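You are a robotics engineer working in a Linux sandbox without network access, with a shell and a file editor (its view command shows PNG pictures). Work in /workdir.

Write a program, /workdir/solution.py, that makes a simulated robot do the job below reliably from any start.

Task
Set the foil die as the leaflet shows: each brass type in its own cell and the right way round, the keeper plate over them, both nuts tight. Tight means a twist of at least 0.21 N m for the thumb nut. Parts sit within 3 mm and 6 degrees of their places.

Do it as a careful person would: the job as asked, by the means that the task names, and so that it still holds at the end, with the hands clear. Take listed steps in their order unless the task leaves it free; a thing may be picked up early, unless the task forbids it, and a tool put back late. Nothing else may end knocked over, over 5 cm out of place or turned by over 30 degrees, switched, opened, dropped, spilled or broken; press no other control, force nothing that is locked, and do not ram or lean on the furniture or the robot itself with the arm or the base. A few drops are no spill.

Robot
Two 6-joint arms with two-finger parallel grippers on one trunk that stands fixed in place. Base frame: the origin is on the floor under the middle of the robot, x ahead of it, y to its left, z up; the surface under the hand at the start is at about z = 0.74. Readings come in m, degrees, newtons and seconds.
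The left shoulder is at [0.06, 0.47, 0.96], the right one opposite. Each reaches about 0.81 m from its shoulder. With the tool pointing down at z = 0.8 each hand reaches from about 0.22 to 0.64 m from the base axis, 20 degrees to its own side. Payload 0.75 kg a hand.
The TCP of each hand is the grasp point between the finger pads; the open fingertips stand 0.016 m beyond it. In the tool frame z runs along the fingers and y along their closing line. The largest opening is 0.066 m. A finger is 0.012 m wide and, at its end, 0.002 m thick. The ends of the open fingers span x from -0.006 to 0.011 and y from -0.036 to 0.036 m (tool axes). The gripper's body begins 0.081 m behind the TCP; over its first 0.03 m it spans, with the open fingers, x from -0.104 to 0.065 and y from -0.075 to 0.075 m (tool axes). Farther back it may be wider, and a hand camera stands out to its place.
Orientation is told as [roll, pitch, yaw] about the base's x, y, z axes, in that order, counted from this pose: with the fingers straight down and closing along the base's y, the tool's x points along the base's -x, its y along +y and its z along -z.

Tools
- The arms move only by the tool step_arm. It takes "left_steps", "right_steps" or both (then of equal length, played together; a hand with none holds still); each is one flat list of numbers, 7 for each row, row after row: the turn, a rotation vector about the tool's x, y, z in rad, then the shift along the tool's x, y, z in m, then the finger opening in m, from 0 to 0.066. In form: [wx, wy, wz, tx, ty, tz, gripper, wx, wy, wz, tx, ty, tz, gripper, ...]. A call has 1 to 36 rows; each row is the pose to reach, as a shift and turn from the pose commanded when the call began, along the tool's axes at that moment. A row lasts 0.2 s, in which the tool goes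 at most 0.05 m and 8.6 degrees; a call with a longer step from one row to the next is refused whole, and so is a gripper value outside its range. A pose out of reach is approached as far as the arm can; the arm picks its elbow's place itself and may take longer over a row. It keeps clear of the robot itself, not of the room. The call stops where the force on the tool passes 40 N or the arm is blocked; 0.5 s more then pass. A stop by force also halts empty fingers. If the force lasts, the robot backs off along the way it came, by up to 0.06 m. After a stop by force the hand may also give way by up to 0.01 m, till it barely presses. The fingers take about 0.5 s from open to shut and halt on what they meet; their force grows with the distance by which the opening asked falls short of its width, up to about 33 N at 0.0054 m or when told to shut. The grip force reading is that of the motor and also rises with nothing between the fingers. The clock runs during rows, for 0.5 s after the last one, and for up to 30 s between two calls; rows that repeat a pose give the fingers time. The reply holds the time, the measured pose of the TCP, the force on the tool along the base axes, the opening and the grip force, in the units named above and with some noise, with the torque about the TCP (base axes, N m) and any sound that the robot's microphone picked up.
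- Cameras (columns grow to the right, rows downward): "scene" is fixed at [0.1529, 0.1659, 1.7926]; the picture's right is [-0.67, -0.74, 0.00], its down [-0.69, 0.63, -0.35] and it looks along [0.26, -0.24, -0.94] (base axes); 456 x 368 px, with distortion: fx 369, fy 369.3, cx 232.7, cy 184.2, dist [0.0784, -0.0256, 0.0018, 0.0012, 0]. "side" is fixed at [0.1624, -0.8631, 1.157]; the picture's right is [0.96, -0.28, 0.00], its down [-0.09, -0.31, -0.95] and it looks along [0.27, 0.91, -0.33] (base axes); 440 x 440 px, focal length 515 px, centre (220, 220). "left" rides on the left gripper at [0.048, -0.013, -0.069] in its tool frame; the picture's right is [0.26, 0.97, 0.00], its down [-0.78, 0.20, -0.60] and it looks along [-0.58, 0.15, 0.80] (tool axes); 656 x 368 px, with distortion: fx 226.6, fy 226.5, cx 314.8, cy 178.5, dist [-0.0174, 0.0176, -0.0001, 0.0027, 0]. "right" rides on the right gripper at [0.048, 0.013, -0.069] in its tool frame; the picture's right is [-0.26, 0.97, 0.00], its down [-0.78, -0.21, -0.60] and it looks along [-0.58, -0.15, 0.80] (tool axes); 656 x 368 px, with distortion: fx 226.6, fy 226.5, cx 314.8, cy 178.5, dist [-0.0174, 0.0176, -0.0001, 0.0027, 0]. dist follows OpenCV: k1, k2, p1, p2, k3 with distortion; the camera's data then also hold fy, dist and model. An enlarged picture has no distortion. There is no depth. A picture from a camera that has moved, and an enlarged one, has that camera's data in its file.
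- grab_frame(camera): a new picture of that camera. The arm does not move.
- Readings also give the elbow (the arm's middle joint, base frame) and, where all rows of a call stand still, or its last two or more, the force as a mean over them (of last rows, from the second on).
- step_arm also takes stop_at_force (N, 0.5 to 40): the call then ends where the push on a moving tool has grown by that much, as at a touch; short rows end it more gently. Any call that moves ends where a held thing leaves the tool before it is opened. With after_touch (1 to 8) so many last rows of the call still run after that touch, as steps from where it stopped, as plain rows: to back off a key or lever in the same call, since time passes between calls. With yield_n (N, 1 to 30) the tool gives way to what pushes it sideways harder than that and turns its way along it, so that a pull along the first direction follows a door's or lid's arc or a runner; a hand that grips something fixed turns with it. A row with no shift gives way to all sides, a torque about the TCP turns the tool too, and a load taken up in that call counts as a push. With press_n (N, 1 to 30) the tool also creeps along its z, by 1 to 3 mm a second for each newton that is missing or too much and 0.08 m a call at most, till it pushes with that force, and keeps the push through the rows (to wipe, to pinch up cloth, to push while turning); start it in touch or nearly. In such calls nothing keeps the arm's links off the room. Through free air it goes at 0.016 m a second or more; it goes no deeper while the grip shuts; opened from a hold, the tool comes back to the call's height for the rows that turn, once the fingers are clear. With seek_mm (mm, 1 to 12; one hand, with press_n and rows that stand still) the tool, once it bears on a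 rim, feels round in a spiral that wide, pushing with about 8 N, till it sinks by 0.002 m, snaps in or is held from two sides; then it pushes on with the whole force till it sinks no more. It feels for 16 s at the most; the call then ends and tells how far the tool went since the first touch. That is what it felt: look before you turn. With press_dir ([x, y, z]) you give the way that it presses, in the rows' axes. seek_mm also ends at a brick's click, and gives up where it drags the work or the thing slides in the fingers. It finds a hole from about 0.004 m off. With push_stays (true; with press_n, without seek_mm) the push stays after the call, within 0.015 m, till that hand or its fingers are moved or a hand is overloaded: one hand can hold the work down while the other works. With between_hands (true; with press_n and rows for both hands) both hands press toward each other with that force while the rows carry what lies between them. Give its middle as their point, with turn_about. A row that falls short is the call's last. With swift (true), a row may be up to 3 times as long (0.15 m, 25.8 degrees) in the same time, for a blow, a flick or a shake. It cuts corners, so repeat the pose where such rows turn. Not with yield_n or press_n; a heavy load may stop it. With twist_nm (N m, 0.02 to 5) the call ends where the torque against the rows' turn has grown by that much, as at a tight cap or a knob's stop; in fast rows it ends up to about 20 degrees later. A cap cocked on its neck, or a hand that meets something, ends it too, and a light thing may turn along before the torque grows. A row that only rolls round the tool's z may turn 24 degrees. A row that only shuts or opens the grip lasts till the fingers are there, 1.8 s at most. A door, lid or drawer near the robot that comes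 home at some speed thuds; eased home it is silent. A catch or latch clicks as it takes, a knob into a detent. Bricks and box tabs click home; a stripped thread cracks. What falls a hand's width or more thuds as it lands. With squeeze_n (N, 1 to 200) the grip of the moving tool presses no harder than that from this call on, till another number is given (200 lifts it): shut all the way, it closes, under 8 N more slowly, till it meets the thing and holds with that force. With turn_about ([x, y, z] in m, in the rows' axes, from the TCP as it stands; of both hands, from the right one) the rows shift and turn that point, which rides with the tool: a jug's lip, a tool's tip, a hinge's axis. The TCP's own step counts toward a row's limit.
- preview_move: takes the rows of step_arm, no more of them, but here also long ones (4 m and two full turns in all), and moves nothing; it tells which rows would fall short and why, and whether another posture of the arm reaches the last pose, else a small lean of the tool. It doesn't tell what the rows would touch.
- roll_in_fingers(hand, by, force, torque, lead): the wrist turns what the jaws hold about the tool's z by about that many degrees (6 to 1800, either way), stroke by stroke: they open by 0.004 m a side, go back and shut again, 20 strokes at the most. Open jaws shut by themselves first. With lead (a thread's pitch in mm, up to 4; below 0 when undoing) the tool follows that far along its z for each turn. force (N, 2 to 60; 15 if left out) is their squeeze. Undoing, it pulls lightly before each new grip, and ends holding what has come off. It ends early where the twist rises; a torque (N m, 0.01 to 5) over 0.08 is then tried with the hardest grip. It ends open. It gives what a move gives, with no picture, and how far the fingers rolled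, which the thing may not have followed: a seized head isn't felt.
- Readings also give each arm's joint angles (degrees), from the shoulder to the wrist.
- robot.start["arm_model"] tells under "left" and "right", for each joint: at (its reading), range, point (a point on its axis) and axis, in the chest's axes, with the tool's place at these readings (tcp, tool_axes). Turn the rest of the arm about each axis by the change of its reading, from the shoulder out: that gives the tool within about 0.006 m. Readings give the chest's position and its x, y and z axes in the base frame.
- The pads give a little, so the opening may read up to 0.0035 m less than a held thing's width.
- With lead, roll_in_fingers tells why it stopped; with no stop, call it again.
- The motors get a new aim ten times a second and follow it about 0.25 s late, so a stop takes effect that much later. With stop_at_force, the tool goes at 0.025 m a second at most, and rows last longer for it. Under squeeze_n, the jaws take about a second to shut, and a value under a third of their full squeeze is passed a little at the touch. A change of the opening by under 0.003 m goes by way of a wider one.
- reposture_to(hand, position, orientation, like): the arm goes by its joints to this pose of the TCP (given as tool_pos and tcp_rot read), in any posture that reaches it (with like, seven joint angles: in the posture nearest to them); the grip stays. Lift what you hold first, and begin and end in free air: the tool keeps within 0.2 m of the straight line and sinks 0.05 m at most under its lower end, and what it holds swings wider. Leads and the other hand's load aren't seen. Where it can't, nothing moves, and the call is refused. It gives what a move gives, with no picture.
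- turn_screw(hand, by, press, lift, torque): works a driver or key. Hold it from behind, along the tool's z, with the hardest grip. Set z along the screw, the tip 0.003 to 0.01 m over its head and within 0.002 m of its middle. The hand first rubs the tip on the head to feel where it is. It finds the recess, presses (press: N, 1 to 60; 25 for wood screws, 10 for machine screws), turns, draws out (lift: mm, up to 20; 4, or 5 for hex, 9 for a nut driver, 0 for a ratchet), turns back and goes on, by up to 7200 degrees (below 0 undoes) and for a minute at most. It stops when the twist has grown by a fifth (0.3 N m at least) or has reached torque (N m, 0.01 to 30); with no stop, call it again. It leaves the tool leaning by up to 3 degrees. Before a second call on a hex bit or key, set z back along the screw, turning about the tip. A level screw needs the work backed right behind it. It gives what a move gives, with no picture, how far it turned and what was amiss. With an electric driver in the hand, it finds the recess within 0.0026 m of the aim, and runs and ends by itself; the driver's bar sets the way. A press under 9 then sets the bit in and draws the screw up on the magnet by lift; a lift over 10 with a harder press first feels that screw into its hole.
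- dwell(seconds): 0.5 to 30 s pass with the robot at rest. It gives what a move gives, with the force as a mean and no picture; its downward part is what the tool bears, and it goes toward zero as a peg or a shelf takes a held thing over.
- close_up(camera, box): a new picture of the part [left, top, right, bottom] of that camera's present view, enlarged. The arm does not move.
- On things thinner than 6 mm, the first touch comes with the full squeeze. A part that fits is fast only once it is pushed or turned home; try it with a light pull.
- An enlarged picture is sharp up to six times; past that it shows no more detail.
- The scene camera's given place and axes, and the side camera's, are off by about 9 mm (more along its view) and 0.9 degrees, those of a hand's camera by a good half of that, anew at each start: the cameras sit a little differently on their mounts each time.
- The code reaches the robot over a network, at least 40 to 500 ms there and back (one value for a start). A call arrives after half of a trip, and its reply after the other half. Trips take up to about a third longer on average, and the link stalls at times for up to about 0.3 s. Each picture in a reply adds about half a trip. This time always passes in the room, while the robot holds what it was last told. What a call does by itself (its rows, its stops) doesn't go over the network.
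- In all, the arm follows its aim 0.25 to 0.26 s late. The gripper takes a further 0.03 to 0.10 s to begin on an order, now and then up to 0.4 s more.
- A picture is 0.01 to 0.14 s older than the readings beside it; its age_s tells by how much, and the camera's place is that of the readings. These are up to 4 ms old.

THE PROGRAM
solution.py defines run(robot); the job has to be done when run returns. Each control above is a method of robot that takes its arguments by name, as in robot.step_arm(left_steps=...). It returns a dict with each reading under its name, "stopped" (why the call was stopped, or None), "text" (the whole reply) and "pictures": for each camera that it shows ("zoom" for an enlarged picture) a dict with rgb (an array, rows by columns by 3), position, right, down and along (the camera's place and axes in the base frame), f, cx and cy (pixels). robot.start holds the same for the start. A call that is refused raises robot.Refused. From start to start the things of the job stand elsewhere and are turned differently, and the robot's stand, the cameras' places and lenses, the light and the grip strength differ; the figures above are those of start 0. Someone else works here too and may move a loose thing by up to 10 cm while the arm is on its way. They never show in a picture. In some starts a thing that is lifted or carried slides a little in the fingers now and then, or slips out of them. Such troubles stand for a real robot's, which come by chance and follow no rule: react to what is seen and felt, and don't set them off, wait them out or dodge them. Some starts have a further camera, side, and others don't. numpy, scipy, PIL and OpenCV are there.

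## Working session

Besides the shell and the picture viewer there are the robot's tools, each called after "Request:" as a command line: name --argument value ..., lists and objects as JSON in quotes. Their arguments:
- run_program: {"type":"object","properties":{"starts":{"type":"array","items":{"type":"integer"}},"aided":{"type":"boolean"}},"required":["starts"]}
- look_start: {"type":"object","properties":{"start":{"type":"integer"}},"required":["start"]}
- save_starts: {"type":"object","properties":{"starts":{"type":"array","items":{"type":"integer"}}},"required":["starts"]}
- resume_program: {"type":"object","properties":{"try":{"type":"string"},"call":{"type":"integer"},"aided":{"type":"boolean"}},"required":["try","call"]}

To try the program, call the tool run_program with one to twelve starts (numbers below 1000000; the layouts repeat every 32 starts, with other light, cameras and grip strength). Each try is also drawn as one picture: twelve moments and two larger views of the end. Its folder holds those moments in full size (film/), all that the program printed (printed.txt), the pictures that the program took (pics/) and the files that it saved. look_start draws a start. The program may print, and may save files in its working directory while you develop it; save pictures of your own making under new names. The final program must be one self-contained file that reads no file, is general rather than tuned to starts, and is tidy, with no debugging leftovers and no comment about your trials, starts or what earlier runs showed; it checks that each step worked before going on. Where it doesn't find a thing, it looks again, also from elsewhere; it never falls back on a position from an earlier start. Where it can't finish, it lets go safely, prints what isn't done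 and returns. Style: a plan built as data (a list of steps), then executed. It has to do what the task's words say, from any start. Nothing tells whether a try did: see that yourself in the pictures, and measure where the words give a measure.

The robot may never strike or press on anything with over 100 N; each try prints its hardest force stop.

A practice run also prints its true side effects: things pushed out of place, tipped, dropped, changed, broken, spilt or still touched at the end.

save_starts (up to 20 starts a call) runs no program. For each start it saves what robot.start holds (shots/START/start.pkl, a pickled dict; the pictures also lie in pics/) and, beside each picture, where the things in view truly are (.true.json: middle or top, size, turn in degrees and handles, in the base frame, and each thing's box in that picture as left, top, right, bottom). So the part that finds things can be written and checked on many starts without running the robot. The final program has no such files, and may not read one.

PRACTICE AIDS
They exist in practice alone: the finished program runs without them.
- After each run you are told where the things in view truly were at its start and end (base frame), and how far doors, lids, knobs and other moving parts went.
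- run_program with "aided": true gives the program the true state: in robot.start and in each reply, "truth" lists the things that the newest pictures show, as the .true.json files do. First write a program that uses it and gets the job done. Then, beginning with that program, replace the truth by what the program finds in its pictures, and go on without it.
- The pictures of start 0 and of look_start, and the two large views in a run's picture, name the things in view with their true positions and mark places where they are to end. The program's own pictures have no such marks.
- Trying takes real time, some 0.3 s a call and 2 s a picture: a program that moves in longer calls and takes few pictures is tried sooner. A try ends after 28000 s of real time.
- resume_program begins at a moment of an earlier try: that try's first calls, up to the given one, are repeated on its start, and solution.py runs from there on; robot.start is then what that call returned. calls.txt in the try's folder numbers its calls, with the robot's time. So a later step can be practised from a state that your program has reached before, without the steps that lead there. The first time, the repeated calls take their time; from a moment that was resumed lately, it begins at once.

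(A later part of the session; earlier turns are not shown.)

```bash
cd /workdir && cat src/30*.py src/40*.py src/45*.py src/47*.py
```

```text
# ---------------------------------------------------------------- pictures

CHANNELS = {"grey": (0.34, 0.33, 0.33), "red": (1, 0, 0), "green": (0, 1, 0), "blue": (0, 0, 1),
            "warm": (0.7, 0.5, -1.2), "cool": (-1, 0, 1.3)}


class View:
    """A picture without distortion, and its camera's pose."""

    def __init__(self, picture, pose):
        self.rgb, self.pose = picture["rgb"], pose
        self.f, self.centre = picture["f"], np.array([picture["cx"], picture["cy"]])
        self.size = np.array(self.rgb.shape[1::-1])
        self.hidden = np.zeros(self.rgb.shape[:2], np.uint8)
        self.channels = {}

    def pixels(self, points):
        p = carry(inv(self.pose), points)
        return self.f * p[..., :2] / np.maximum(p[..., 2:], 0.002) + self.centre

    def on_level(self, pixels, z):
        """Where these pixels' rays meet the height z."""
        flat_rays = (np.asarray(pixels, float) - self.centre) / self.f
        rays = np.concatenate([flat_rays, np.ones_like(flat_rays[..., :1])], -1) @ self.pose[:3, :3].T
        return self.pose[:3, 3] + rays * (z - self.pose[2, 3]) / np.minimum(rays[..., 2:], -1e-3)

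    def box_round(self, points, margin):
        if points is None:
            return [0, 0, *self.size.tolist()]
        points = np.reshape(points, (-1, 1, 3)) + box_corners([-margin] * 3, [margin] * 3)
        u = np.clip(self.pixels(points.reshape(-1, 3)), 0, self.size)
        half = self.size / 2 * np.clip((np.ptp(u, axis=0) / self.size).max(), 1 / 6, 1)
        middle = np.clip((u.min(0) + u.max(0)) / 2, half, self.size - half)
        return np.clip([middle - half, middle + half], 0, self.size).ravel().tolist()

    def hull(self, points, into):
        u = np.clip(self.pixels(points), -5000, 5000)
        return cv2.fillConvexPoly(into, cv2.convexHull(np.round(u).astype(np.int32)), 1)

    def hide(self, points):
        """Marks what lies behind a convex body as unseen."""
        self.hull(points, self.hidden)

    def sees(self, pixels, hidden=None, rim=3):
        u = np.round(pixels).astype(int)
        inside = ((u >= rim) & (u < self.size - rim)).all(-1)
        u = np.clip(u, 0, self.size - 1)
        return inside & ((self.hidden if hidden is None else hidden)[u[..., 1], u[..., 0]] == 0)

    def channel(self, name, blur=0.8):
        if (name, blur) not in self.channels:
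            self.channels[name, blur] = cv2.GaussianBlur(self.rgb @ np.float32(CHANNELS[name]), (0, 0), blur)
        return self.channels[name, blur]

    def distance(self, pose):
        return max(norm(pose[:3, 3] - self.pose[:3, 3]), 0.02)

    def reaches(self, pose, first):
        """Search widths in pixels for a fit that begins `first` metres off."""
        return np.geomspace(max(2.5, first * self.f / self.distance(pose)), 2, 4).round()

    def redraw(self, image, pose, half, cell, border=0):
        """An image of this view's size redrawn on the plane of `pose`; columns go along its x, rows along its y."""
        k = np.array([[self.f, 0, self.centre[0]], [0, self.f, self.centre[1]], [0, 0, 1]])
        count = 2 * np.round(np.array(half) / cell).astype(int) + 1
        grid = np.array([[cell, 0, -cell * (count[0] // 2)], [0, cell, -cell * (count[1] // 2)], [0, 0, 1]])
        return cv2.warpPerspective(image, k @ (inv(self.pose) @ pose)[:3][:, [0, 1, 3]] @ grid, tuple(count.tolist()),
                                   flags=cv2.WARP_INVERSE_MAP | cv2.INTER_LINEAR, borderValue=border)

    def plan(self, channel, pose, half, cell, border=0):
        blur = max(0.8, round(0.4 * self.f * cell / self.distance(pose)))
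        return self.redraw(self.channel(channel, blur), pose, half, cell, border)

    def facing(self, point):
        """The plane through a point that faces the camera."""
        z = (self.pose[:3, 3] - point) / norm(self.pose[:3, 3] - point)
        x = np.cross(self.pose[:3, 1], z)
        x /= norm(x)
        return frame(np.column_stack([x, np.cross(z, x), z]), point)


def edge(a, b, bright, step, trim=0.0):
    """Points along a line, each with the line's direction and the side on which the picture is brighter."""
    a, b = np.array(a, float), np.array(b, float)
    length = norm(b - a)
    count = max(1, int((length - 2 * trim) / step))
    along = trim + (np.arange(count) + 0.5) / count * (length - 2 * trim)
    return np.column_stack([a + np.outer(along, b - a) / length, np.tile(np.r_[(b - a) / length, bright], (count, 1))])


def outline(corners, z, sign, step, trim=0.0):
    """The edges of a level, anticlockwise polygon; sign 1 where it is brighter outside."""
    corners = np.array(corners, float)
    return np.vstack([edge([*a, z], [*b, z], sign * np.array([b[1] - a[1], a[0] - b[0], 0]) / norm(b - a), step, trim)
                      for a, b in zip(corners, np.roll(corners, -1, 0))])


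def rectangle(x, y, half_x, half_y):
    return np.array([[x - half_x, y - half_y], [x + half_x, y - half_y], [x + half_x, y + half_y],
                     [x - half_x, y + half_y]])


def ring(x, y, z, radius, sign, count=24):
    c, s = np.cos(np.arange(count) * 2 * np.pi / count), np.sin(np.arange(count) * 2 * np.pi / count)
    return np.column_stack([x + radius * c, y + radius * s, z + 0 * c, -s, c, 0 * c, sign * c, sign * s, 0 * c])


def find_edges(view, pose, edges, channel, reach, hidden=None):
    """Looks across each model edge for a step in the picture.

    Gives the model points for which one was found, its pixels and normals, and how many points were in sight.
    """
    u = view.pixels(carry(pose, edges[:, :3]))
    sight = view.sees(u, hidden)
    edges, u = edges[sight], u[sight]
    if not len(edges):
        return edges[:, :3], u, u, 0
    along, bright = (view.pixels(carry(pose, edges[:, :3] + edges[:, k:k + 3] * 1e-4)) - u for k in (3, 6))
    along /= norm(along, axis=1)[:, None] + 1e-12
    normal = along[:, ::-1] * (-1, 1)
    normal *= np.sign((normal * bright).sum(1))[:, None]
    offsets = np.arange(-reach - 1.5, reach + 1.51, 0.5)
    profile = 0
    for aside in (-1.5, 0, 1.5):
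        at = np.float32(u[:, None] + normal[:, None] * offsets[:, None] + along[:, None] * aside)
        profile += cv2.remap(view.channel(channel), at, None, cv2.INTER_LINEAR, borderMode=cv2.BORDER_REPLICATE) / 3
    slope, offsets = profile[:, 4:] - profile[:, :-4], offsets[2:-2]
    k = np.clip(np.argmax(slope * np.exp(-0.5 * (offsets / reach) ** 2), 1), 1, len(offsets) - 2)
    a, b, c = (slope[np.arange(len(k)), k + d] for d in (-1, 0, 1))
    offset = offsets[k] + 0.25 * np.clip((a - c) / np.minimum(a - 2 * b + c, -1e-6), -2, 2)
    good = (b > 5) & (b >= a) & (b >= c)
    return edges[good, :3], (u + normal * offset[:, None])[good], normal[good], len(edges)


class Fit:
    """A body's pose fitted to edges in pictures.

    `model(view, pose)` lists (edges, channel, hidden); `spread` is the doubt of the first guess in the body's
    axes, in m and rad; `reaches` are the search widths in pixels, round after round.
    """

    def __init__(self, views, guess, model, spread, reaches=(8, 5, 3, 2)):
        prior = np.diag(1 / np.square(spread))
        self.pose, self.count, self.share, self.weight = guess, 0, 0.0, prior
        for reach in reaches:
            found = [(view, *find_edges(view, self.pose, edges, channel, reach, hidden))
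                     for view in views for edges, channel, hidden in model(view, self.pose)]
            if sum(len(f[1]) for f in found) < 8:
                self.count, self.share = 0, 0.0
                return
            for _ in range(4):
                r, jac = (np.concatenate(part) for part in zip(*(self.linearise(*f[:4]) for f in found)))
                w = 1 / (1 + (r / (0.3 * reach)) ** 2) / max(0.4 * reach, 1.2) ** 2
                self.weight = jac.T @ (jac * w[:, None]) + prior
                pull = jac.T @ (w * r) + prior @ to_twist(inv(guess) @ self.pose)
                self.pose = self.pose @ from_twist(-np.linalg.solve(self.weight, pull))
            self.count = int((abs(r) < 1).sum())
            self.share = self.count / sum(f[4] for f in found)

    def linearise(self, view, points, pixels, normals):
        m = inv(view.pose) @ self.pose
        p = carry(m, points)
        ray = p[:, :2] / p[:, 2:]
        slope = np.column_stack([normals, -(normals * ray).sum(1)]) * view.f / p[:, 2:] @ m[:3, :3]
        return ((view.f * ray + view.centre - pixels) * normals).sum(1), np.hstack([slope, np.cross(points, slope)])


def spread(across, up, tilt, yaw):
    """A pose's doubt from mm and degrees."""
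    return np.array([across * MM, across * MM, up * MM, tilt * DEG, tilt * DEG, yaw * DEG])


def best_match(plan, template, cell):
    """A template's best score on a plan, and its offset there from the middle."""
    scores = cv2.matchTemplate(plan, template, cv2.TM_CCOEFF_NORMED)
    _, best, _, at = cv2.minMaxLoc(scores)
    return best, (np.array(at) - np.array(scores.shape[::-1]) // 2) * cell


def match_turned(view, channel, pose, half, cell, template, yaws, scales=(1,), border=0):
    """Slides a template over a plane at several turns and scales; gives (score, pose) for each, best first."""
    results = []
    for yaw in yaws:
        for scale in scales:
            plane = pose @ turn(2, yaw)
            plane[:3, 3] += (pose[:3, 3] - view.pose[:3, 3]) * (1 / scale - 1)
            score, offset = best_match(view.plan(channel, plane, half, cell, border), template, cell)
            results.append((score, plane @ shift(*offset)))
    return sorted(results, key=lambda result: -result[0])


def drawing(half, cell, ground, shapes):
    """A template: polygons, each with its brightness, on a plain ground."""
    count = 2 * np.round(np.array(half) / cell).astype(int) + 1
    image = np.full(count[::-1] * 4, ground, np.float32)
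    for corners, value in shapes:
        at = (np.array(corners) / cell + count / 2) * 4 - 0.5
        cv2.fillPoly(image, [np.round(at * 16).astype(np.int32)], value, shift=4)
    return cv2.resize(image, tuple(count.tolist()), interpolation=cv2.INTER_AREA)


# ---------------------------------------------------------------- the die
# Its frame: the middle of its top face, x away from the robot, y to the left.

DIE_HALF, DIE_HEIGHT = (0.06, 0.14), 0.0174
CELL_HALF, CELL_PITCH, CELL_DEPTH = (0.0156, 0.00864), 0.02012, 0.0074
CELLS = ([(0.031, (3.5 - k) * CELL_PITCH) for k in range(8)] + [(-0.031, (2 - k) * CELL_PITCH) for k in range(5)])
STUDS, STUD_HEIGHT = [(0, 0.121), (0, -0.121)], 0.02
DIE_BOXES = ([((-DIE_HALF[0], -DIE_HALF[1], -DIE_HEIGHT), (*DIE_HALF, 0)), ((-0.05, -0.165, -0.02), (0.05, 0.165, -0.01))]
             + [((x - 0.004, y - 0.004, 0), (x + 0.004, y + 0.004, STUD_HEIGHT)) for x, y in STUDS])
DIE_CORNERS = box_corners((-DIE_HALF[0], -DIE_HALF[1], 0), (*DIE_HALF, 0))
DIE_EDGES = np.vstack([outline(rectangle(0, 0, *DIE_HALF), 0, -1, 0.005)]
                      + [outline(rectangle(*cell, *CELL_HALF), 0, 1, 0.003, 0.001) for cell in CELLS])


def die_template(cell):
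    return drawing(np.add(DIE_HALF, 0.015), cell, 0,
                   [(rectangle(0, 0, *DIE_HALF), 1)] + [(rectangle(*c, *CELL_HALF), 0.3) for c in CELLS])


def die_model(view, pose):
    return [(DIE_EDGES, "grey", None)]


def fit_die(view, guesses):
    """The empty die's best fit. Its rows look much the same one cell further on, so those places are tried too."""
    return max((Fit([view], pose @ shift(y=aside), die_model, spread(20, 20, 6, 6), (10, 7, 5, 3, 2))
                for pose in guesses for aside in (0, -CELL_PITCH, CELL_PITCH)), key=lambda fit: fit.count)


def search_die(view, guess, room, yaws, scales):
    cell = 0.002
    starts = match_turned(view, "red", guess, np.add(DIE_HALF, room), cell, die_template(cell), yaws, scales, border=50)
    return fit_die(view, [guess] + [pose for _, pose in starts[:3]])


# ---------------------------------------------------------------- the types
# A type's frame: the middle of its sole, x toward the head of its glyph, z up.

FOOT = ((-0.015, -0.008, 0), (0.015, 0.008, 0.007))
BODY = ((-0.011, -0.008, 0), (0.011, 0.008, 0.025))
FACE = 0.0265
TYPE_CORNERS = np.vstack([box_corners(*FOOT), box_corners(*BODY)])

# Outlines of the glyphs as cast (mirrored), in tenths of a mm; a slash begins a hole.
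GLYPH_OUTLINES = {
    "A": "91,-18 91,18 -91,69 -91,38 -46,26 -46,-26 -91,-38 -91,-69 / 58,0 -15,-18 -15,18",
    "B": "91,15 87,34 79,46 69,55 58,59 33,59 19,54 11,46 5,38 -2,53 -13,63 -27,68 -47,69 -59,66 -68,62 -80,50 "
         "-88,34 -91,17 -91,-69 91,-69 / -62,-36 -62,13 -60,22 -52,31 -39,35 -32,35 -23,32 -16,25 -11,11 -12,-36 / "
         "18,-36 18,11 23,19 28,24 34,26 49,25 55,22 60,16 62,8 62,-36",
    "C": "-67,-51 -52,-60 -24,-68 25,-68 43,-64 56,-59 76,-44 89,-19 92,-8 90,20 85,36 76,49 63,60 47,67 41,67 "
         "32,41 46,34 52,27 58,18 61,10 61,-3 57,-16 44,-28 27,-35 8,-38 -18,-37 -31,-34 -43,-28 -52,-20 -60,-6 "
         "-61,9 -54,25 -45,34 -28,41 -39,68 -44,69 -61,61 -73,51 -82,40 -89,25 -92,13 -90,-13 -84,-30 -77,-41",
    "I": "91,-20 91,20 -91,20 -91,-20",
    "K": "91,-37 11,-37 91,27 91,65 15,4 -91,70 -91,32 -10,-19 -26,-37 -91,-37 -91,-69 91,-69",
    "M": "91,-30 -37,0 91,30 91,69 -91,69 -91,43 44,43 -91,11 -91,-11 44,-43 -91,-43 -91,-69 91,-69",
    "N": "91,-69 91,-29 -43,38 91,38 91,69 -91,69 -91,29 42,-38 -91,-38 -91,-69",
    "R": "91,-69 91,20 87,34 82,44 73,53 59,60 50,62 30,62 21,61 2,53 -5,48 -14,31 -91,70 -91,33 -24,0 -24,-36 "
         "-91,-36 -91,-69 / 10,14 13,20 17,25 29,30 41,30 49,27 58,17 61,9 61,-36 9,-36",
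    "S": "-76,-52 -70,-58 -51,-68 -44,-69 -36,-37 -47,-32 -56,-24 -62,-12 -63,11 -60,20 -54,30 -47,35 -36,36 "
         "-27,32 -19,21 -4,-33 2,-44 10,-53 20,-58 33,-62 54,-61 66,-56 79,-46 85,-36 91,-11 91,16 85,40 76,52 "
         "63,61 49,64 41,33 52,28 59,20 64,7 64,-7 61,-16 56,-23 50,-28 41,-28 33,-26 27,-20 9,40 1,53 -5,59 "
         "-18,67 -27,69 -45,69 -61,65 -77,53 -85,41 -88,30 -91,15 -91,-18 -85,-38",
    "o": "-24,-51 -10,-54 9,-54 31,-48 38,-43 47,-34 52,-24 56,-9 56,8 52,26 40,43 28,50 14,54 -10,54 -20,52 "
         "-34,46 -47,33 -54,19 -56,9 -56,-10 -49,-30 -45,-36 -35,-45 / -35,4 -30,15 -22,21 -6,24 4,25 24,20 31,15 "
         "35,5 35,-3 32,-12 24,-20 13,-23 -11,-24 -21,-21 -31,-14 -35,-7",
    "8": "-72,-54 -62,-59 -52,-63 -32,-64 -21,-61 -11,-55 -4,-48 4,-33 10,-43 18,-52 34,-58 47,-60 63,-56 70,-52 "
         "80,-43 86,-33 90,-19 92,9 85,33 73,50 63,56 53,58 32,58 18,51 11,44 6,34 -2,45 -14,57 -23,61 -42,64 "
         "-61,60 -73,52 -82,42 -88,28 -91,17 -90,-19 -82,-42 / -62,-16 -65,-10 -65,7 -62,16 -53,24 -40,26 -20,23 "
         "-14,17 -10,9 -9,-8 -12,-16 -19,-22 -26,-26 -45,-26 -52,-24 / 20,-13 17,-6 17,6 22,16 25,19 32,22 54,20 "
         "58,18 64,11 66,4 66,-5 61,-16 58,-19 48,-23 36,-23 25,-18",
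    "diamond": "92,0 0,70 -92,0 0,-70 / -35,0 0,26 35,0 0,-26",
}
GLYPHS = {name: [np.array([point.split(",") for point in loop.split()], float) / 1e4 for loop in text.split("/")]
          for name, text in GLYPH_OUTLINES.items()}
GLYPH_EDGES = {name: np.vstack([outline(loop, FACE, -1, 0.001) for loop in loops]) for name, loops in GLYPHS.items()}
# The leaflet's setting, cell by cell: the far row from left to right, then the near row.
SETTING = ["K", "S", "A", "C", "M", "I", "R", "B", "diamond", "8", "o", "N", "diamond"]
EITHER_WAY_ROUND = ("I", "N", "o", "diamond")


def box_silhouette(low, high, eye, step):
    """The edges of a box that stand against the background as seen from `eye`."""
    sides, middle, edges = np.array([low, high]), np.add(low, high) / 2, []
    facing = np.array([eye < sides[0], eye > sides[1]])
    for axis, m, n in itertools.product(range(3), (0, 1), (0, 1)):
        i, j = (axis + 1) % 3, (axis + 2) % 3
        if facing[m, i] != facing[n, j]:
            ends = sides.copy()
            ends[:, i], ends[:, j] = sides[m, i], sides[n, j]
            edges.append(edge(*ends, middle - ends.mean(0), step, 0.0007))
    return np.vstack(edges)


def beside(view, pose, edges, corners):
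    """Those edge points that lie off a convex body in the picture."""
    hull = cv2.convexHull(np.float32(view.pixels(carry(pose, corners))))
    points = view.pixels(carry(pose, edges[:, :3] - 0.03 * edges[:, 6:]))
    return edges[[cv2.pointPolygonTest(hull, u, False) < 0 for u in points.tolist()]]


def type_silhouette(view, pose):
    eye = (inv(pose) @ view.pose)[:3, 3]
    return np.vstack([beside(view, pose, box_silhouette(*box, eye, 0.0012), box_corners(*other))
                      for box, other in ((FOOT, BODY), (BODY, FOOT))])


def type_model(glyph):
    def model(view, pose):
        face_shows = (inv(pose) @ view.pose)[2, 3] > FACE + 0.015
        return [(type_silhouette(view, pose), "warm", None)] + [(GLYPH_EDGES[glyph], "red", None)] * int(face_shows)
    return model


@functools.lru_cache(None)
def glyph_template(glyph, cell):
    return drawing((0.01, 0.0072), cell, 0, [(loop, float(k == 0)) for k, loop in enumerate(GLYPHS[glyph])])


def glyph_likeness(view, pose, glyph):
    """How well the picture shows this glyph on a type at this pose; 1 at best."""
    cell = 0.00025
    face = view.plan("red", pose @ shift(z=FACE), (0.01, 0.0072), cell)
    return float(cv2.matchTemplate(face, glyph_template(glyph, cell), cv2.TM_CCOEFF_NORMED)[0, 0])


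def read_type(view, guess, room, glyphs=tuple(GLYPHS), yaws=np.arange(0, 360, 10) * DEG, doubt=spread(3, 1.5, 0.5, 8)):
    """The type within `room` of a guessed pose: its likeness, glyph and fit."""
    cell, matches = 0.0006, []
    for yaw in yaws:
        face = guess @ turn(2, yaw) @ shift(z=FACE)
        plan = view.plan("red", face, np.add((0.01, 0.0072), room), cell)
        for glyph in glyphs:
            score, offset = best_match(plan, glyph_template(glyph, cell), cell)
            matches.append((score, glyph, face @ shift(*offset, -FACE)))
    matches.sort(key=lambda match: -match[0])
    results, tried = [], []
    for score, glyph, pose in matches:
        if len(tried) == 4 or score < matches[0][0] - 0.2:
            break
        if not any(glyph == other and pose[:3, 0] @ ahead > 0.8 for other, ahead in tried):
            tried.append((glyph, pose[:3, 0]))
            fit = Fit([view], pose, type_model(glyph), doubt, view.reaches(pose, 0.0012))
            results.append((glyph_likeness(view, fit.pose, glyph), glyph, fit))
    return max(results, key=lambda result: result[0])


# ---------------------------------------------------------------- the keeper and the nuts
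# The keeper's frame: the middle of its top face, x toward the long window. A nut's: the middle of its sole.

KEEPER_HALF, KEEPER_THICKNESS, RAIL_HEIGHT = (0.054, 0.138), 0.0035, 0.014
WINDOWS = [rectangle(0.031, 0, 0.0124, 0.0795), rectangle(-0.031, 0, 0.0124, 0.0497)]
PLATE = ((-KEEPER_HALF[0], -KEEPER_HALF[1], -KEEPER_THICKNESS), (*KEEPER_HALF, 0))
HANDLE = ((-0.007, -0.016, 0), (0.007, 0.016, 0.01))
RACK = ((-0.058, -0.106, 0), (0.058, 0.106, RAIL_HEIGHT))
NUT_RADIUS, NUT_HOLE, NUT_HEIGHT, PITCH = 0.014, 0.0045, 0.02, 0.00125
NUT = ((-0.0125, -0.0125, 0), (0.0125, 0.0125, NUT_HEIGHT))
NUT_EDGES = np.vstack([ring(0, 0, NUT_HEIGHT, 0.01293, -1, 48), ring(0, 0, NUT_HEIGHT, NUT_HOLE, 1)])


def keeper_model(view, pose):
    """The plate's outline and windows: the lower edge of each wall that faces the camera, else the upper one."""
    eye, edges = (inv(pose) @ view.pose)[:3, 3], []
    for corners, sign in ((rectangle(0, 0, *KEEPER_HALF), 1), (WINDOWS[0], -1), (WINDOWS[1], -1)):
        rim = outline(corners, 0, sign, 0.004, 0.003)
        rim[:, 2] -= KEEPER_THICKNESS * (((eye - rim[:, :3]) * rim[:, 6:]).sum(1) > 0)
        edges.append(rim)
    return [(np.vstack(edges), "blue", None)]


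def search_keeper(view, guess, room, yaws, doubt=spread(5, 5, 1, 3)):
    cell = 0.002
    template = drawing(np.add(KEEPER_HALF, 0.008), cell, 1,
                       [(rectangle(0, 0, *KEEPER_HALF), 0)] + [(window, 0.7) for window in WINDOWS])
    starts = match_turned(view, "cool", guess, np.add(KEEPER_HALF, room) + 0.008, cell, template, yaws, border=80)
    return max((Fit([view], pose, keeper_model, doubt, view.reaches(pose, 0.005)) for _, pose in starts[:3]),
               key=lambda fit: fit.count)


def read_nut(view, guess, room, doubt):
    """The nut within `room` of a guessed pose: its likeness and fit."""
    cell = 0.0005
    template = drawing((0.016, 0.016), cell, 0, [(NUT_EDGES[:48, :2], 1), (NUT_EDGES[48:, :2], 0)])
    score, face = match_turned(view, "red", guess @ shift(z=NUT_HEIGHT), np.add((0.016, 0.016), room), cell,
                               template, [0])[0]
    pose = face @ shift(z=-NUT_HEIGHT)
    return score, Fit([view], pose, lambda *_: [(NUT_EDGES, "red", None)], doubt, view.reaches(pose, 0.0015))
```

```bash
cd /workdir && cat src/48*.py src/50*.py
```

```text
# ---------------------------------------------------------------- the loose parts

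Grip = collections.namedtuple("Grip", "hold width lean")
MIDDLE = (0, 0, 0.012)


def make_grip(height, heading, lean, width):
    """The fingertips 2 mm past a point on the part's axis; angles in degrees."""
    return Grip(shift(z=height) @ leaning(heading * DEG, lean * DEG) @ shift(z=0.002) @ inv(TIP), width, lean * DEG)


def solid(*sections):
    """The faces of a convex body from its level sections (outline, height), the lowest first."""
    loops = [np.column_stack([corners, np.full(len(corners), z)]) for corners, z in sections]
    walls = [np.array([a[k - 1], a[k], b[k], b[k - 1]]) for a, b in zip(loops, loops[1:]) for k in range(len(a))]
    return [loops[0][::-1], *walls, loops[-1]]


def disc(radius):
    return ring(0, 0, 0, radius, 1, 20)[:, :2]


def brassness(red, green, blue):
    return np.clip(((green - blue) / (green + blue + 10) - 0.2) / 0.15, -1, 1)


class Part:
    """A loose thing: where it was last seen, and whether it is in its place.

    Each kind gives the boxes that it fills, its grips, and the turns about its axis that leave it the same. Small parts
    also give their faces (lower body, upper body), how they can come to rest, and how else they may be put down.
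    """

    boxes, grips, spins, weight = [], [], [np.eye(4)], 0.0
    bodies, rests, releases = [], [], []

    def __init__(self, name, near):
        self.name, self.near, self.pose, self.done = name, np.array(near), None, False
        self.points = np.array([point for low, high in self.boxes for point in itertools.product(
            *(np.linspace(a, b, int((b - a) / 0.025) + 2) for a, b in zip(low, high)))])

    def lose(self):
        """Forgets the pose, but not where to begin looking."""
        if self.pose is not None:
            self.near = self.pose[:2, 3].copy()
        self.pose, self.done = None, False

    def upright(self):
        return tilt_of(self.pose) < 25 * DEG

    def footing(self, pose):
        """The point under the part's middle, level with its lowest point."""
        return np.r_[carry(pose, MIDDLE)[:2], carry(pose, np.vstack(sum(self.bodies, [])))[:, 2].min()]

    def attitudes(self, tilts, step):
        """The part resting on the origin with these tilts, turned by every `step` degrees."""
        return [turn(2, yaw * DEG) @ frame(pos=-self.footing(tilt)) @ tilt for tilt in tilts for yaw in range(0, 360, step)]


class Type(Part):
    boxes = [FOOT, BODY, ((-0.009, -0.007, 0.02), (0.009, 0.007, FACE))]
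    leans = [-42, -28, -14, 0, 12, 22, 29, 35, 42, *range(50, 311, 10)]
    grips = [make_grip(0.016, heading, (lean + 180) % 360 - 180, 0.022 if heading % 180 else 0.016)
             for heading, lean in itertools.product((90, -90, 0, 180), leans) if not (heading % 180 and 80 < lean < 280)]
    bodies = [solid(*((rectangle(0, 0, *box[1][:2]), z) for _, _, z in box)) for box in (FOOT, BODY)]
    rests = [np.eye(4), turn(0, 90 * DEG), turn(1, 103 * DEG), turn(0, np.pi)]
    releases = [turn(axis, sign * tilt * DEG) for axis, tilt in ((0, 15), (1, 18), (0, 90), (1, 103)) for sign in (1, -1)]
    colour = staticmethod(brassness)

    def coloured(self, face, mirrored):
        return face is not self.bodies[1][-1]

    def read(self, view, pose, room, held=False):
        options = ((0,), spread(2, 2, 3, 2)) if held else ()
        score, _, fit = read_type(view, pose, room, (self.name,), *options)
        if self.name in EITHER_WAY_ROUND and fit.pose[:3, 0] @ pose[:3, 0] < 0:
            fit.pose = fit.pose @ turn(2, np.pi)
        return score, fit


class Nut(Part):
    boxes = [NUT]
    grips = [make_grip(0.0125, 0, lean, 2 * NUT_RADIUS) for lean in range(-170, 181, 10)]
    spins = [turn(2, yaw * DEG) for yaw in range(0, 360, 30)]
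    bodies = [solid((disc(0.0088), 0), (disc(0.0088), 0.0055)) + solid((disc(NUT_HOLE), 0))[:1],
              solid((disc(0.0088), 0.0055), (disc(NUT_RADIUS), 0.0075), (disc(0.0138), NUT_HEIGHT))
              + solid((disc(NUT_HOLE), NUT_HEIGHT))[1:]]
    rests = [turn(1, tilt * DEG) for tilt in (0, 46, 90, 180)]
    releases = [turn(1, tilt * DEG) for tilt in (15, 90)]

    @staticmethod
    def colour(red, green, blue):
        grey = np.clip((0.12 - (blue - red) / (blue + red + 10)) / 0.08, -1, 1)
        return np.minimum(np.minimum(grey, -brassness(red, green, blue)), np.clip(red / 25 - 3, -1, 1))

    def coloured(self, face, mirrored):
        """Bright steel shows grey where it mirrors the ceiling."""
        return mirrored[2] > 0

    def read(self, view, pose, room, held=False):
        return read_nut(view, pose, room, spread(2, 2, 3, 0.1) if held else spread(3, 1.5, 0.5, 0.1))


class Keeper(Part):
    boxes, weight = [PLATE, HANDLE], 2.3
    grips = [make_grip(0.0065, 0, lean, 0.032) for lean in (18, 24, 30, 34, 38, 42, 45)]

    def read(self, view, pose, room, held=False):
        fit = Fit([view], pose, keeper_model, spread(2, 2, 2, 1) if held else spread(room / MM / 3, 2, 0.5, 2),
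                  (12, 8, 5, 3, 2))
        return 2 * fit.share, fit


# ---------------------------------------------------------------- finding a part that lies anyhow

# Scores of a match: below FAINT there is no such part; above CLEAR there is no need to search on.
FAINT, CLEAR = 45, 80


def grain(image, soft):
    """The direction of an image's edges, the same for a rise and a fall; steps well under `soft` count little."""
    across, down = (cv2.Sobel(image, cv2.CV_32F, k, 1 - k).reshape(*image.shape[:2], -1) / 8 for k in (1, 0))
    strength = (across ** 2 + down ** 2).sum(2) + soft ** 2
    return np.dstack([(across ** 2 - down ** 2).sum(2) / strength, (2 * across * down).sum(2) / strength])


def halved(*layers):
    return cv2.GaussianBlur(np.float32(np.dstack(layers)), (0, 0), 1.2)[::2, ::2]


def portrait(view, plane, part, pose):
    """The grain and colour that a part at this pose would show, in mm on a plane that faces the camera."""
    image, eye, distance = np.zeros((105, 105, 2), np.float32), (inv(pose) @ view.pose)[:3, 3], view.distance(plane)
    onto = inv(plane) @ pose
    for body in part.bodies[::1 if eye[2] > 0.0065 else -1]:
        corners = np.array([face[:3] for face in body])
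        normals = np.cross(corners[:, 1] - corners[:, 0], corners[:, 2] - corners[:, 1])
        normals /= norm(normals, axis=1)[:, None]
        rays = corners[:, 0] - eye
        slopes = (normals * rays).sum(1)
        mirrored = (rays - 2 * slopes[:, None] * normals) @ pose[:3, :3].T
        for k in np.flatnonzero(slopes < 0):
            points = carry(onto, body[k])
            at = points[:, :2] * distance / (distance - points[:, 2:]) / (MM / 2) + 52
            cv2.fillConvexPoly(image, np.round(at * 16).astype(np.int32),
                               (1.0 + 7 * k % 11, float(part.coloured(body[k], mirrored[k]))), shift=4)
    return halved(grain(image[..., 0].copy(), 0.1), image[..., 1])


def evidence(view, plane, part, half, known):
    """The grain and the part's colour in a picture; where known things of that colour lie, they say little."""
    taken = np.zeros_like(view.hidden)
    for points in known:
        view.hull(points, taken)
    free, shown = (cv2.erode(view.redraw(np.float32(mask == 0), plane, (half, half), MM / 2), np.ones((5, 5)))
                   for mask in (taken, view.hidden))
    rgb = [view.plan(channel, plane, (half, half), MM / 2) for channel in ("red", "green", "blue")]
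    return halved(grain(np.log(np.dstack(rgb) + 10), 0.05) * ((0.4 + 0.6 * free) * shown)[..., None],
                  0.1 * np.minimum(part.colour(*rgb), 0.1 + 0.9 * free) * shown)


def match_part(views, part, place, attitudes, room, levels, known):
    """The score and pose of the best match among these attitudes, within `room` of a place and on these levels."""
    steps = np.linspace(-room, room, 2 * int(room / 0.0015) + 3)
    places = np.array(list(itertools.product(place[0] + steps, place[1] + steps, levels)))
    sights = []
    for view in views:
        plane = view.facing(place + MIDDLE)
        points = carry(inv(plane), places + MIDDLE)
        at = np.round(points[:, :2] / (1 - points[:, 2:] / view.distance(plane)) / MM).astype(int)
        sights.append((view, plane, at + abs(at).max(), evidence(view, plane, part, (abs(at).max() + 26) * MM, known)))
    best = -np.inf, None
    for attitude in attitudes:
        scores = 0
        for view, plane, at, picture in sights:
            template = portrait(view, plane, part, frame(pos=place) @ attitude)
            match = cv2.dilate(cv2.matchTemplate(picture, template, cv2.TM_CCORR), np.ones((3, 3)))
            scores += (match[at[:, 1], at[:, 0]] - 0.15 * np.square(template[..., :2]).sum()) / len(views)
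        if scores.max() > best[0]:
            best = scores.max(), frame(pos=places[scores.argmax()]) @ attitude
    return best


def search_part(views, part, place, room, known):
    """The score and pose of a small part that rests near a place, on the mat or on something."""
    levels = TABLE + np.arange(0, 0.04, 0.0035)
    for room, step in ((room, 15), (0.009, 10), (0.004, 5)):
        score, pose = match_part(views, part, place, part.attitudes(part.rests, step), room, levels, known)
        place = part.footing(pose)
    return score, pose


# ---------------------------------------------------------------- calibration

def finger_model(opening):
    """The fingertips' outline as the hand's camera sees it, in the tool frame."""
    y = opening / 2
    one = np.vstack([edge((0.009, y + 0.0016, 0.016), (0.0132, y + 0.0098, -0.004), (0.3, 1, 0.3), 0.0015, 0.001),
                     edge((-0.001, y, 0.016), (-0.0073, y + 0.00174, -0.004), (-0.5, -1, 0), 0.0015, 0.001),
                     edge((-0.001, y, 0.016), (0.009, y, 0.016), (0, -1, 0.5), 0.0008, 0.001)])
    edges = np.vstack([one, one * np.tile((1, -1, 1), 3)])
    return lambda view, pose: [(edges, "blue", np.zeros_like(view.hidden))]


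def calibrate_fingers(arm):
    """Finds where the fingertips truly are as seen from the hand's camera, against the mat."""
    view = arm.look(carry(arm.tool(), finger_points(OPEN)[:, :2].reshape(-1, 3)), 0.012)
    model = finger_model(arm.reading("opening"))
    steps = (-0.006, 0, 0.006)
    fits = [Fit([view], view.pose @ shift(x, y, z) @ inv(arm.told_mount), model, spread(10, 10, 0.5, 0.5),
                (24, 14, 8, 4, 2)) for x in steps for y in steps for z in steps]
    best = max(fits, key=lambda fit: fit.count)
    dbg('fingers', arm.side, best.count, best.share, to_twist(inv(view.pose) @ best.pose @ arm.told_mount) * 1000)
    if best.share < 0.6:
        raise Trouble(f"the {arm.side} fingertips are not seen")
    arm.tool_in_camera = inv(view.pose) @ best.pose


def fit_joints(arm, die, sightings):
    """Fits the arm's errors to sightings of the die; gives each sighting's misfit in standard deviations."""
    doubt = np.r_[spread(15, 8, 0.7, 1.5), np.array([2, 1.5, 1.5, 3, 3, 3]) * DEG, spread(6, 6, 0.6, 0.6)]

    def residual(errors):
        arm.set_errors(errors)
        misses = [scale @ to_twist(inv(die) @ arm.camera(q) @ seen) for q, seen, scale in sightings]
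        return np.r_[np.ravel(misses), errors / doubt]

    errors = least_squares(residual, arm.errors, 5, soft=3)
    return norm(residual(errors)[:-18].reshape(-1, 6), axis=1)


def sighting(arm, view, fit):
    doubt = inv(fit.weight) + np.diag(spread(0.4, 0.4, 0.15, 0.12) ** 2)
    return arm.q, inv(view.pose) @ fit.pose, np.linalg.cholesky(inv(doubt)).T
```

```bash
cd /workdir && cat src/60*.py
```

```text
# ---------------------------------------------------------------- the bench

HOVER = 0.05
TABLE_MIDDLE, TABLE_HALF = np.array([0.48, 0]), np.array([0.3, 0.62])
PLATFORM = ((-0.5, -1, 0), (0.175, 1, 0.85))
BOARD, BOARD_SLANT = ((0, -0.215, 0), (0.1, 0.215, 0.33)), 24 * DEG


class Obstacles:
    """Boxes, each given with the pose of its body."""

    def __init__(self, bodies):
        boxes = [(pose, np.array(box)) for pose, boxes in bodies for box in boxes]
        self.inverses = inv(np.array([pose @ shift(*box.mean(0)) for pose, box in boxes]))
        self.halves = np.array([(box[1] - box[0]) / 2 for _, box in boxes])

    def gap(self, points):
        """The least distance of these points from any box."""
        local = points @ self.inverses[:, :3, :3].transpose(0, 2, 1) + self.inverses[:, None, :3, 3]
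        beyond = abs(local) - self.halves[:, None]
        return (norm(np.maximum(beyond, 0), axis=2) + np.minimum(beyond.max(2), 0)).min()


class Bench:
    """What is known of the bench, and the looks and free moves that all steps share."""

    def __init__(self, robot):
        self.robot = robot
        self.arms = [Arm(robot, side) for side in SIGN]
        self.scene = camera_pose(robot.start["pictures"]["scene"])
        self.fixed = [(np.eye(4), [PLATFORM, ((-1, -1, 0), (2, 1, TABLE))])]
        self.die, self.board, self.spots = None, None, []
        self.types = [Type(glyph, TABLE_MIDDLE + cell) for glyph, cell in zip(SETTING, CELLS)]
        self.nuts = [Nut("nut", TABLE_MIDDLE + stud) for stud in STUDS]
        self.keeper = Keeper("keeper", TABLE_MIDDLE)
        self.working, self.shunned = None, []
        self.load, self.grip, self.hold, self.origin = None, None, None, None

    def lying(self, but=None):
        """The parts whose places are known and that no hand holds."""
        return [part for part in self.types + self.nuts + [self.keeper]
                if part.pose is not None and part not in (but, self.load)]

    def obstacles(self, but=None):
        return Obstacles(self.fixed + [(part.pose, part.boxes) for part in self.lying(but)])

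    def nearer_arm(self, point):
        return min(self.arms, key=lambda arm: norm(arm.shoulder - point))

    def park(self, arm):
        q = arm.joints(shift(0.3, 0.58 * SIGN[arm.side], 0.95) @ leaning(0, 10 * DEG))
        if self.board is None:
            arm.reposture(q)
        else:
            self.travel(arm, q)
        self.working = None

    def clear_hands(self):
        if self.working:
            self.park(self.working)

    def travel(self, arm, q):
        """Swings an arm to joint angles in an arc that clears everything; the other arm makes room first."""
        if q is None:
            raise Trouble(f"beyond the {arm.side} arm's reach")
        if self.working is not arm:
            self.clear_hands()
        self.working = arm
        points, obstacles = hand_points(max(arm.opening, 0.02)), self.obstacles()
        if self.load:
            points = np.vstack([points, carry(inv(self.hold), self.load.points)])
        need = min(0.025, *(obstacles.gap(carry(arm.tool(end), points)) - 0.002 for end in (arm.q, q)))
        for rise in (0, 2, 4, 7, 11, 16, 23, 32):
            path = arm.arc(q, rise * DEG)
            if all(obstacles.gap(carry(arm.tool(way), points)) > need for way in path):
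                return arm.follow(path, hold=2)
        raise Trouble(f"no free way for the {arm.side} arm")

    def stands(self, arm, target, distances, room):
        """Joint angles for looking at a target from above that leave the open hand this much room."""
        obstacles = self.obstacles()
        return np.array([q for q, slant in arm.viewpoints(target, distances)
                         if slant < 52 * DEG and obstacles.gap(carry(arm.tool(q), hand_points(OPEN))) > room])

    def views_round(self, points, margin, distances):
        """Pictures of these points from above and from two more sides, by the nearer hand."""
        target = np.reshape(points, (-1, 3)).mean(0)
        arm = self.nearer_arm(target)
        stands = self.stands(arm, target, distances, 0.04)
        if not len(stands):
            return []
        rays = np.array([arm.camera(q)[:3, 3] - target for q in stands])
        effort = 2 * norm(rays, axis=1)
        rays /= norm(rays, axis=1)[:, None]
        views, gain, arm.opening = [], 2 * rays[:, 2], OPEN
        for _ in range(3):
            k = np.argmax(gain - effort - 0.08 * norm(stands - arm.q, axis=1))
            gain = np.minimum(gain, norm(rays - rays[k], axis=1))
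            self.travel(arm, stands[k])
            views.append(arm.look(points, margin))
        return views

    def overlook(self, points=None, margin=0.0):
        """A picture from the scene camera, enlarged round these points."""
        box = View(self.robot.start["pictures"]["scene"], self.scene).box_round(points, margin)
        return View(self.robot.close_up(camera="scene", box=box)["pictures"]["zoom"], self.scene)

    def lookouts(self):
        """Ways to see the whole bench: the scene camera, and then each hand's camera from high above."""
        yield self.overlook
        for arm in self.arms:
            self.clear_hands()
            self.working = arm
            arm.reposture(arm.joints(shift(0.4, 0.15 * SIGN[arm.side], 1.05) @ leaning(0, 25 * DEG, np.pi / 2 * SIGN[arm.side])))
            yield arm.look

    def look_at(self, arm, part, margin):
        """A picture of a part from a hand's camera, with the parts before it marked as hiding."""
        view = arm.look(carry(part.pose, part.points), margin)
        for other in self.lying(part):
            if other is not self.keeper and view.distance(other.pose) < view.distance(part.pose):
                view.hide(carry(other.pose, other.points))
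        return view


class Finding(Bench):
    """Finding the things, and calibrating the arms on the die."""

    def find_die(self):
        """Parks the arms and finds the die from above; all places then count from this die."""
        for arm in self.arms:
            self.park(arm)
        top, cell = TABLE + DIE_HEIGHT, 0.004
        for look in self.lookouts():
            rough = match_turned(look(), "red", flat(*TABLE_MIDDLE, top), (0.25, 0.45), cell, die_template(cell),
                                 np.arange(-20, 21, 4) * DEG, border=50)[0][1]
            view = look(carry(rough, DIE_CORNERS), 0.03)
            fit = search_die(view, rough, 0.03, np.arange(-4, 5, 2) * DEG, (1,))
            if fit.share > 0.5:
                self.die = flat(*view.on_level(view.pixels(fit.pose[:3, 3]), top), yaw_of(fit.pose))
                if not self.working:
                    self.scene = frame(pos=(self.die - fit.pose)[:3, 3]) @ self.scene
                self.keeper.near = carry(self.die, (0.15, 0, 0))[:2]
                return
        raise Trouble("the die is not found")

    def find_keeper(self):
        self.clear_hands()
        top = TABLE + RAIL_HEIGHT + KEEPER_THICKNESS
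        for look, room in ((look, room) for look in self.lookouts() for room in (0.08, 0.16, 0.25)):
            guess = flat(*self.keeper.near, top)
            rough = search_keeper(look(guess[:3, 3], 0.1 + room), guess, room, np.arange(-40, 41, 4) * DEG).pose
            view = look(carry(rough, self.keeper.points), 0.015)
            fit = search_keeper(view, rough, 0.012, (-0.03, 0, 0.03), spread(5, 5, 3, 3))
            dbg('find keeper', fit.count, round(fit.share, 2), mmdeg(fit.pose))
            if fit.share > 0.35:
                self.keeper.pose = flat(*view.on_level(view.pixels(fit.pose[:3, 3]), top), yaw_of(fit.pose))
                return
        raise Trouble("the keeper is not found")

    def find_leaflet(self):
        """The leaflet's board leans back behind the keeper; its lower edge gives its place."""
        cell = 0.003
        template = drawing((0.018, 0.25), cell, 0, [(rectangle(0.05, 0, 0.05, BOARD[1][1]), 1)])
        guess = flat(*carry(self.die, (0.27, 0, 0))[:2], TABLE, yaw_of(self.die))
        for look in self.lookouts():
            score, foot = match_turned(look(), "red", guess, (0.1, 0.42), cell, template, np.arange(-6, 7) * DEG, border=50)[0]
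            dbg('leaflet', score, mmdeg(foot))
            if score > 0.8:
                self.board = foot @ turn(1, BOARD_SLANT)
                rack = flat(*self.keeper.pose[:2, 3], TABLE, yaw_of(self.keeper.pose))
                self.fixed += [(self.die, DIE_BOXES), (self.board, [BOARD]), (rack, [RACK])]
                return
        raise Trouble("the leaflet is not found")

    def calibrate(self, arm):
        """Views the empty die from very different postures, and fits an arm's errors to what is seen."""
        self.park(arm)
        calibrate_fingers(arm)
        stands = self.stands(arm, self.die[:3, 3], (0.2, 0.28), 0.06)
        chosen = [stands[np.argmin(norm(stands - arm.q, axis=1))]]
        while len(chosen) < 10:
            apart = norm((stands[:, None] - chosen) * (3, 2, 2, 1, 1, 0.4), axis=2).min(1)
            chosen.append(stands[np.argmax(apart)])
        sightings, misfits = [], np.zeros(0)
        while chosen:
            self.travel(arm, chosen.pop(int(np.argmin([abs(q - arm.q).sum() for q in chosen]))))
            view = arm.look(carry(self.die, DIE_CORNERS), 0.03 if len(sightings) < 3 else 0.008)
            fit = fit_die(view, [self.die])
            if len(sightings) < 3 or fit.share < 0.7:
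                fit = search_die(view, fit.pose if fit.share > 0.6 else self.die, 0.07, np.arange(-12, 13, 3) * DEG, (0.92, 1, 1.08))
            dbg('die', arm.side, fit.count, round(fit.share, 2), mmdeg(inv(self.die) @ fit.pose))
            if fit.share > 0.6 and fit.count > 100:
                sightings.append(sighting(arm, view, fit))
                misfits = fit_joints(arm, self.die, sightings)
        dbg('misfit', misfits, arm.errors * np.repeat([1000, 1 / DEG, 1 / DEG, 1 / DEG, 1000, 1 / DEG], 3))
        if (misfits < 4).sum() < 7:
            arm.set_errors(np.zeros(18))
            raise Trouble(f"the {arm.side} camera's views of the die do not agree")

    def bright_spots(self, view):
        """Places on the open mat where something small stands out, the clearest first."""
        cell = 0.002
        red = view.plan("red", flat(*TABLE_MIDDLE, TABLE + 0.02), TABLE_HALF, cell, border=100)
        red = np.log(cv2.GaussianBlur(red, (0, 0), 3) + 5)
        lift = red - cv2.morphologyEx(red, cv2.MORPH_OPEN, np.ones((25, 25)))
        rows, columns = np.nonzero((lift == cv2.dilate(lift, np.ones((13, 13)))) & (lift > 0.15))
        order = np.argsort(-lift[rows, columns])
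        spots = np.column_stack([columns, rows])[order] * cell - TABLE_HALF + TABLE_MIDDLE
        fixed = Obstacles(self.fixed[1:])
        view.hide(carry(self.board, box_corners(*BOARD)))
        return [spot for spot in spots
                if fixed.gap(np.array([[*spot, TABLE + 0.008]])) > 0.002 and view.sees(view.pixels([*spot, TABLE + 0.02]))]

    def survey(self):
        """Finds from above the types and nuts that stand on the mat, and notes the spots that show something else."""
        self.clear_hands()
        spots, found, self.spots = self.bright_spots(self.overlook()), [], []
        while spots:
            view = self.overlook(np.array([*spots[0], TABLE]), 0.02)
            shown = [k == 0 or view.sees(view.pixels([*spot, TABLE + 0.02]), rim=0.03 * view.f / view.distance(self.die))
                     for k, spot in enumerate(spots)]
            for spot in itertools.compress(spots, shown):
                score, name, fit = read_type(view, flat(*spot, TABLE), 0.014)
                if score < 0.8:
                    name, (score, fit) = "nut", self.nuts[0].read(view, flat(*spot, TABLE), 0.014)
                dbg('spot', spot * 1000, name, round(score, 2), round(fit.share, 2), fit.pose[:3, 3] * 1000)
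                if score < 0.8:
                    self.spots.append(spot)
                elif all(norm(fit.pose[:3, 3] - pose[:3, 3]) > 0.012 for _, pose in found):
                    found.append((name, fit.pose))
            spots = [spot for spot, seen in zip(spots, shown) if not seen]
        loose = [part for part in self.types + self.nuts if not part.done]
        for part in loose:
            part.lose()
        pairs = [(part, pose) for part in loose for name, pose in found if name == part.name]
        for part, pose in sorted(pairs, key=lambda pair: norm(pair[0].near - pair[1][:2, 3])):
            if part.pose is None and not any(other.pose is pose for other in loose):
                part.pose = pose

    def lookalikes(self, part):
        """The corners of the known things that have this part's colour."""
        known = [carry(other.pose, other.points) for other in self.lying(part) if type(other) is type(part)]
        if part in self.nuts:
            known += [carry(self.board, box_corners(*BOARD))] + [carry(self.die, DIE_CORNERS)] * (not self.keeper.done)
        return known

    def search_at(self, part, place, room):
        """The score and pose of what looks most like this part near a place, as a hand sees it from three sides."""
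        views = self.views_round(place + MIDDLE, 0.04, (0.17, 0.22, 0.3))
        if not views:
            return 0, None
        score, pose = search_part(views, part, place, room, self.lookalikes(part))
        dbg('search', part.name, place * 1000, 'score', round(score), 'tilt', round(tilt_of(pose) / DEG), part.footing(pose) * 1000)
        for view in views: keep('search ' + part.name, view, pose)
        if score > FAINT and part in self.types and tilt_of(pose) < DEG:
            likeness, glyph, fit = read_type(views[0], pose, 0.005)
            dbg('  read', glyph, round(likeness, 2))
            if likeness > 0.8 and glyph != part.name:
                for other in [other for other in self.types if other.name == glyph and other.pose is None][:1]:
                    other.pose = fit.pose
                return 0, None
        return score, pose

    def inspect(self, part):
        """Sees how a small part rests, about where it is thought to be."""
        score, pose = self.search_at(part, part.footing(part.pose), 0.02)
        if score < FAINT:
            part.lose()
            raise Trouble(f"the {part.name} is not where it was")
        part.pose = pose

    def hunt(self, part):
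        """Searches with the hands for a small part: at unexplained spots, and all round where it last was."""
        steps = np.arange(-4, 5) * 0.06
        grid = [place for place in part.near + list(itertools.product(steps, steps))
                if (abs(place - TABLE_MIDDLE) < TABLE_HALF).all()]
        places = sorted([(norm(place - part.near) - bonus, *place) for group, bonus in ((self.spots, 0.15), (grid, 0))
                         for place in group])
        best = 0, None
        for k, (_, x, y) in enumerate(places[:45]):
            best = max(best, self.search_at(part, np.array([x, y, TABLE + 0.01]), 0.033), key=lambda find: find[0])
            if best[0] > max(FAINT, CLEAR - 4 * k):
                part.pose = best[1]
                return
        raise Trouble(f"the {part.name} is not found")
```

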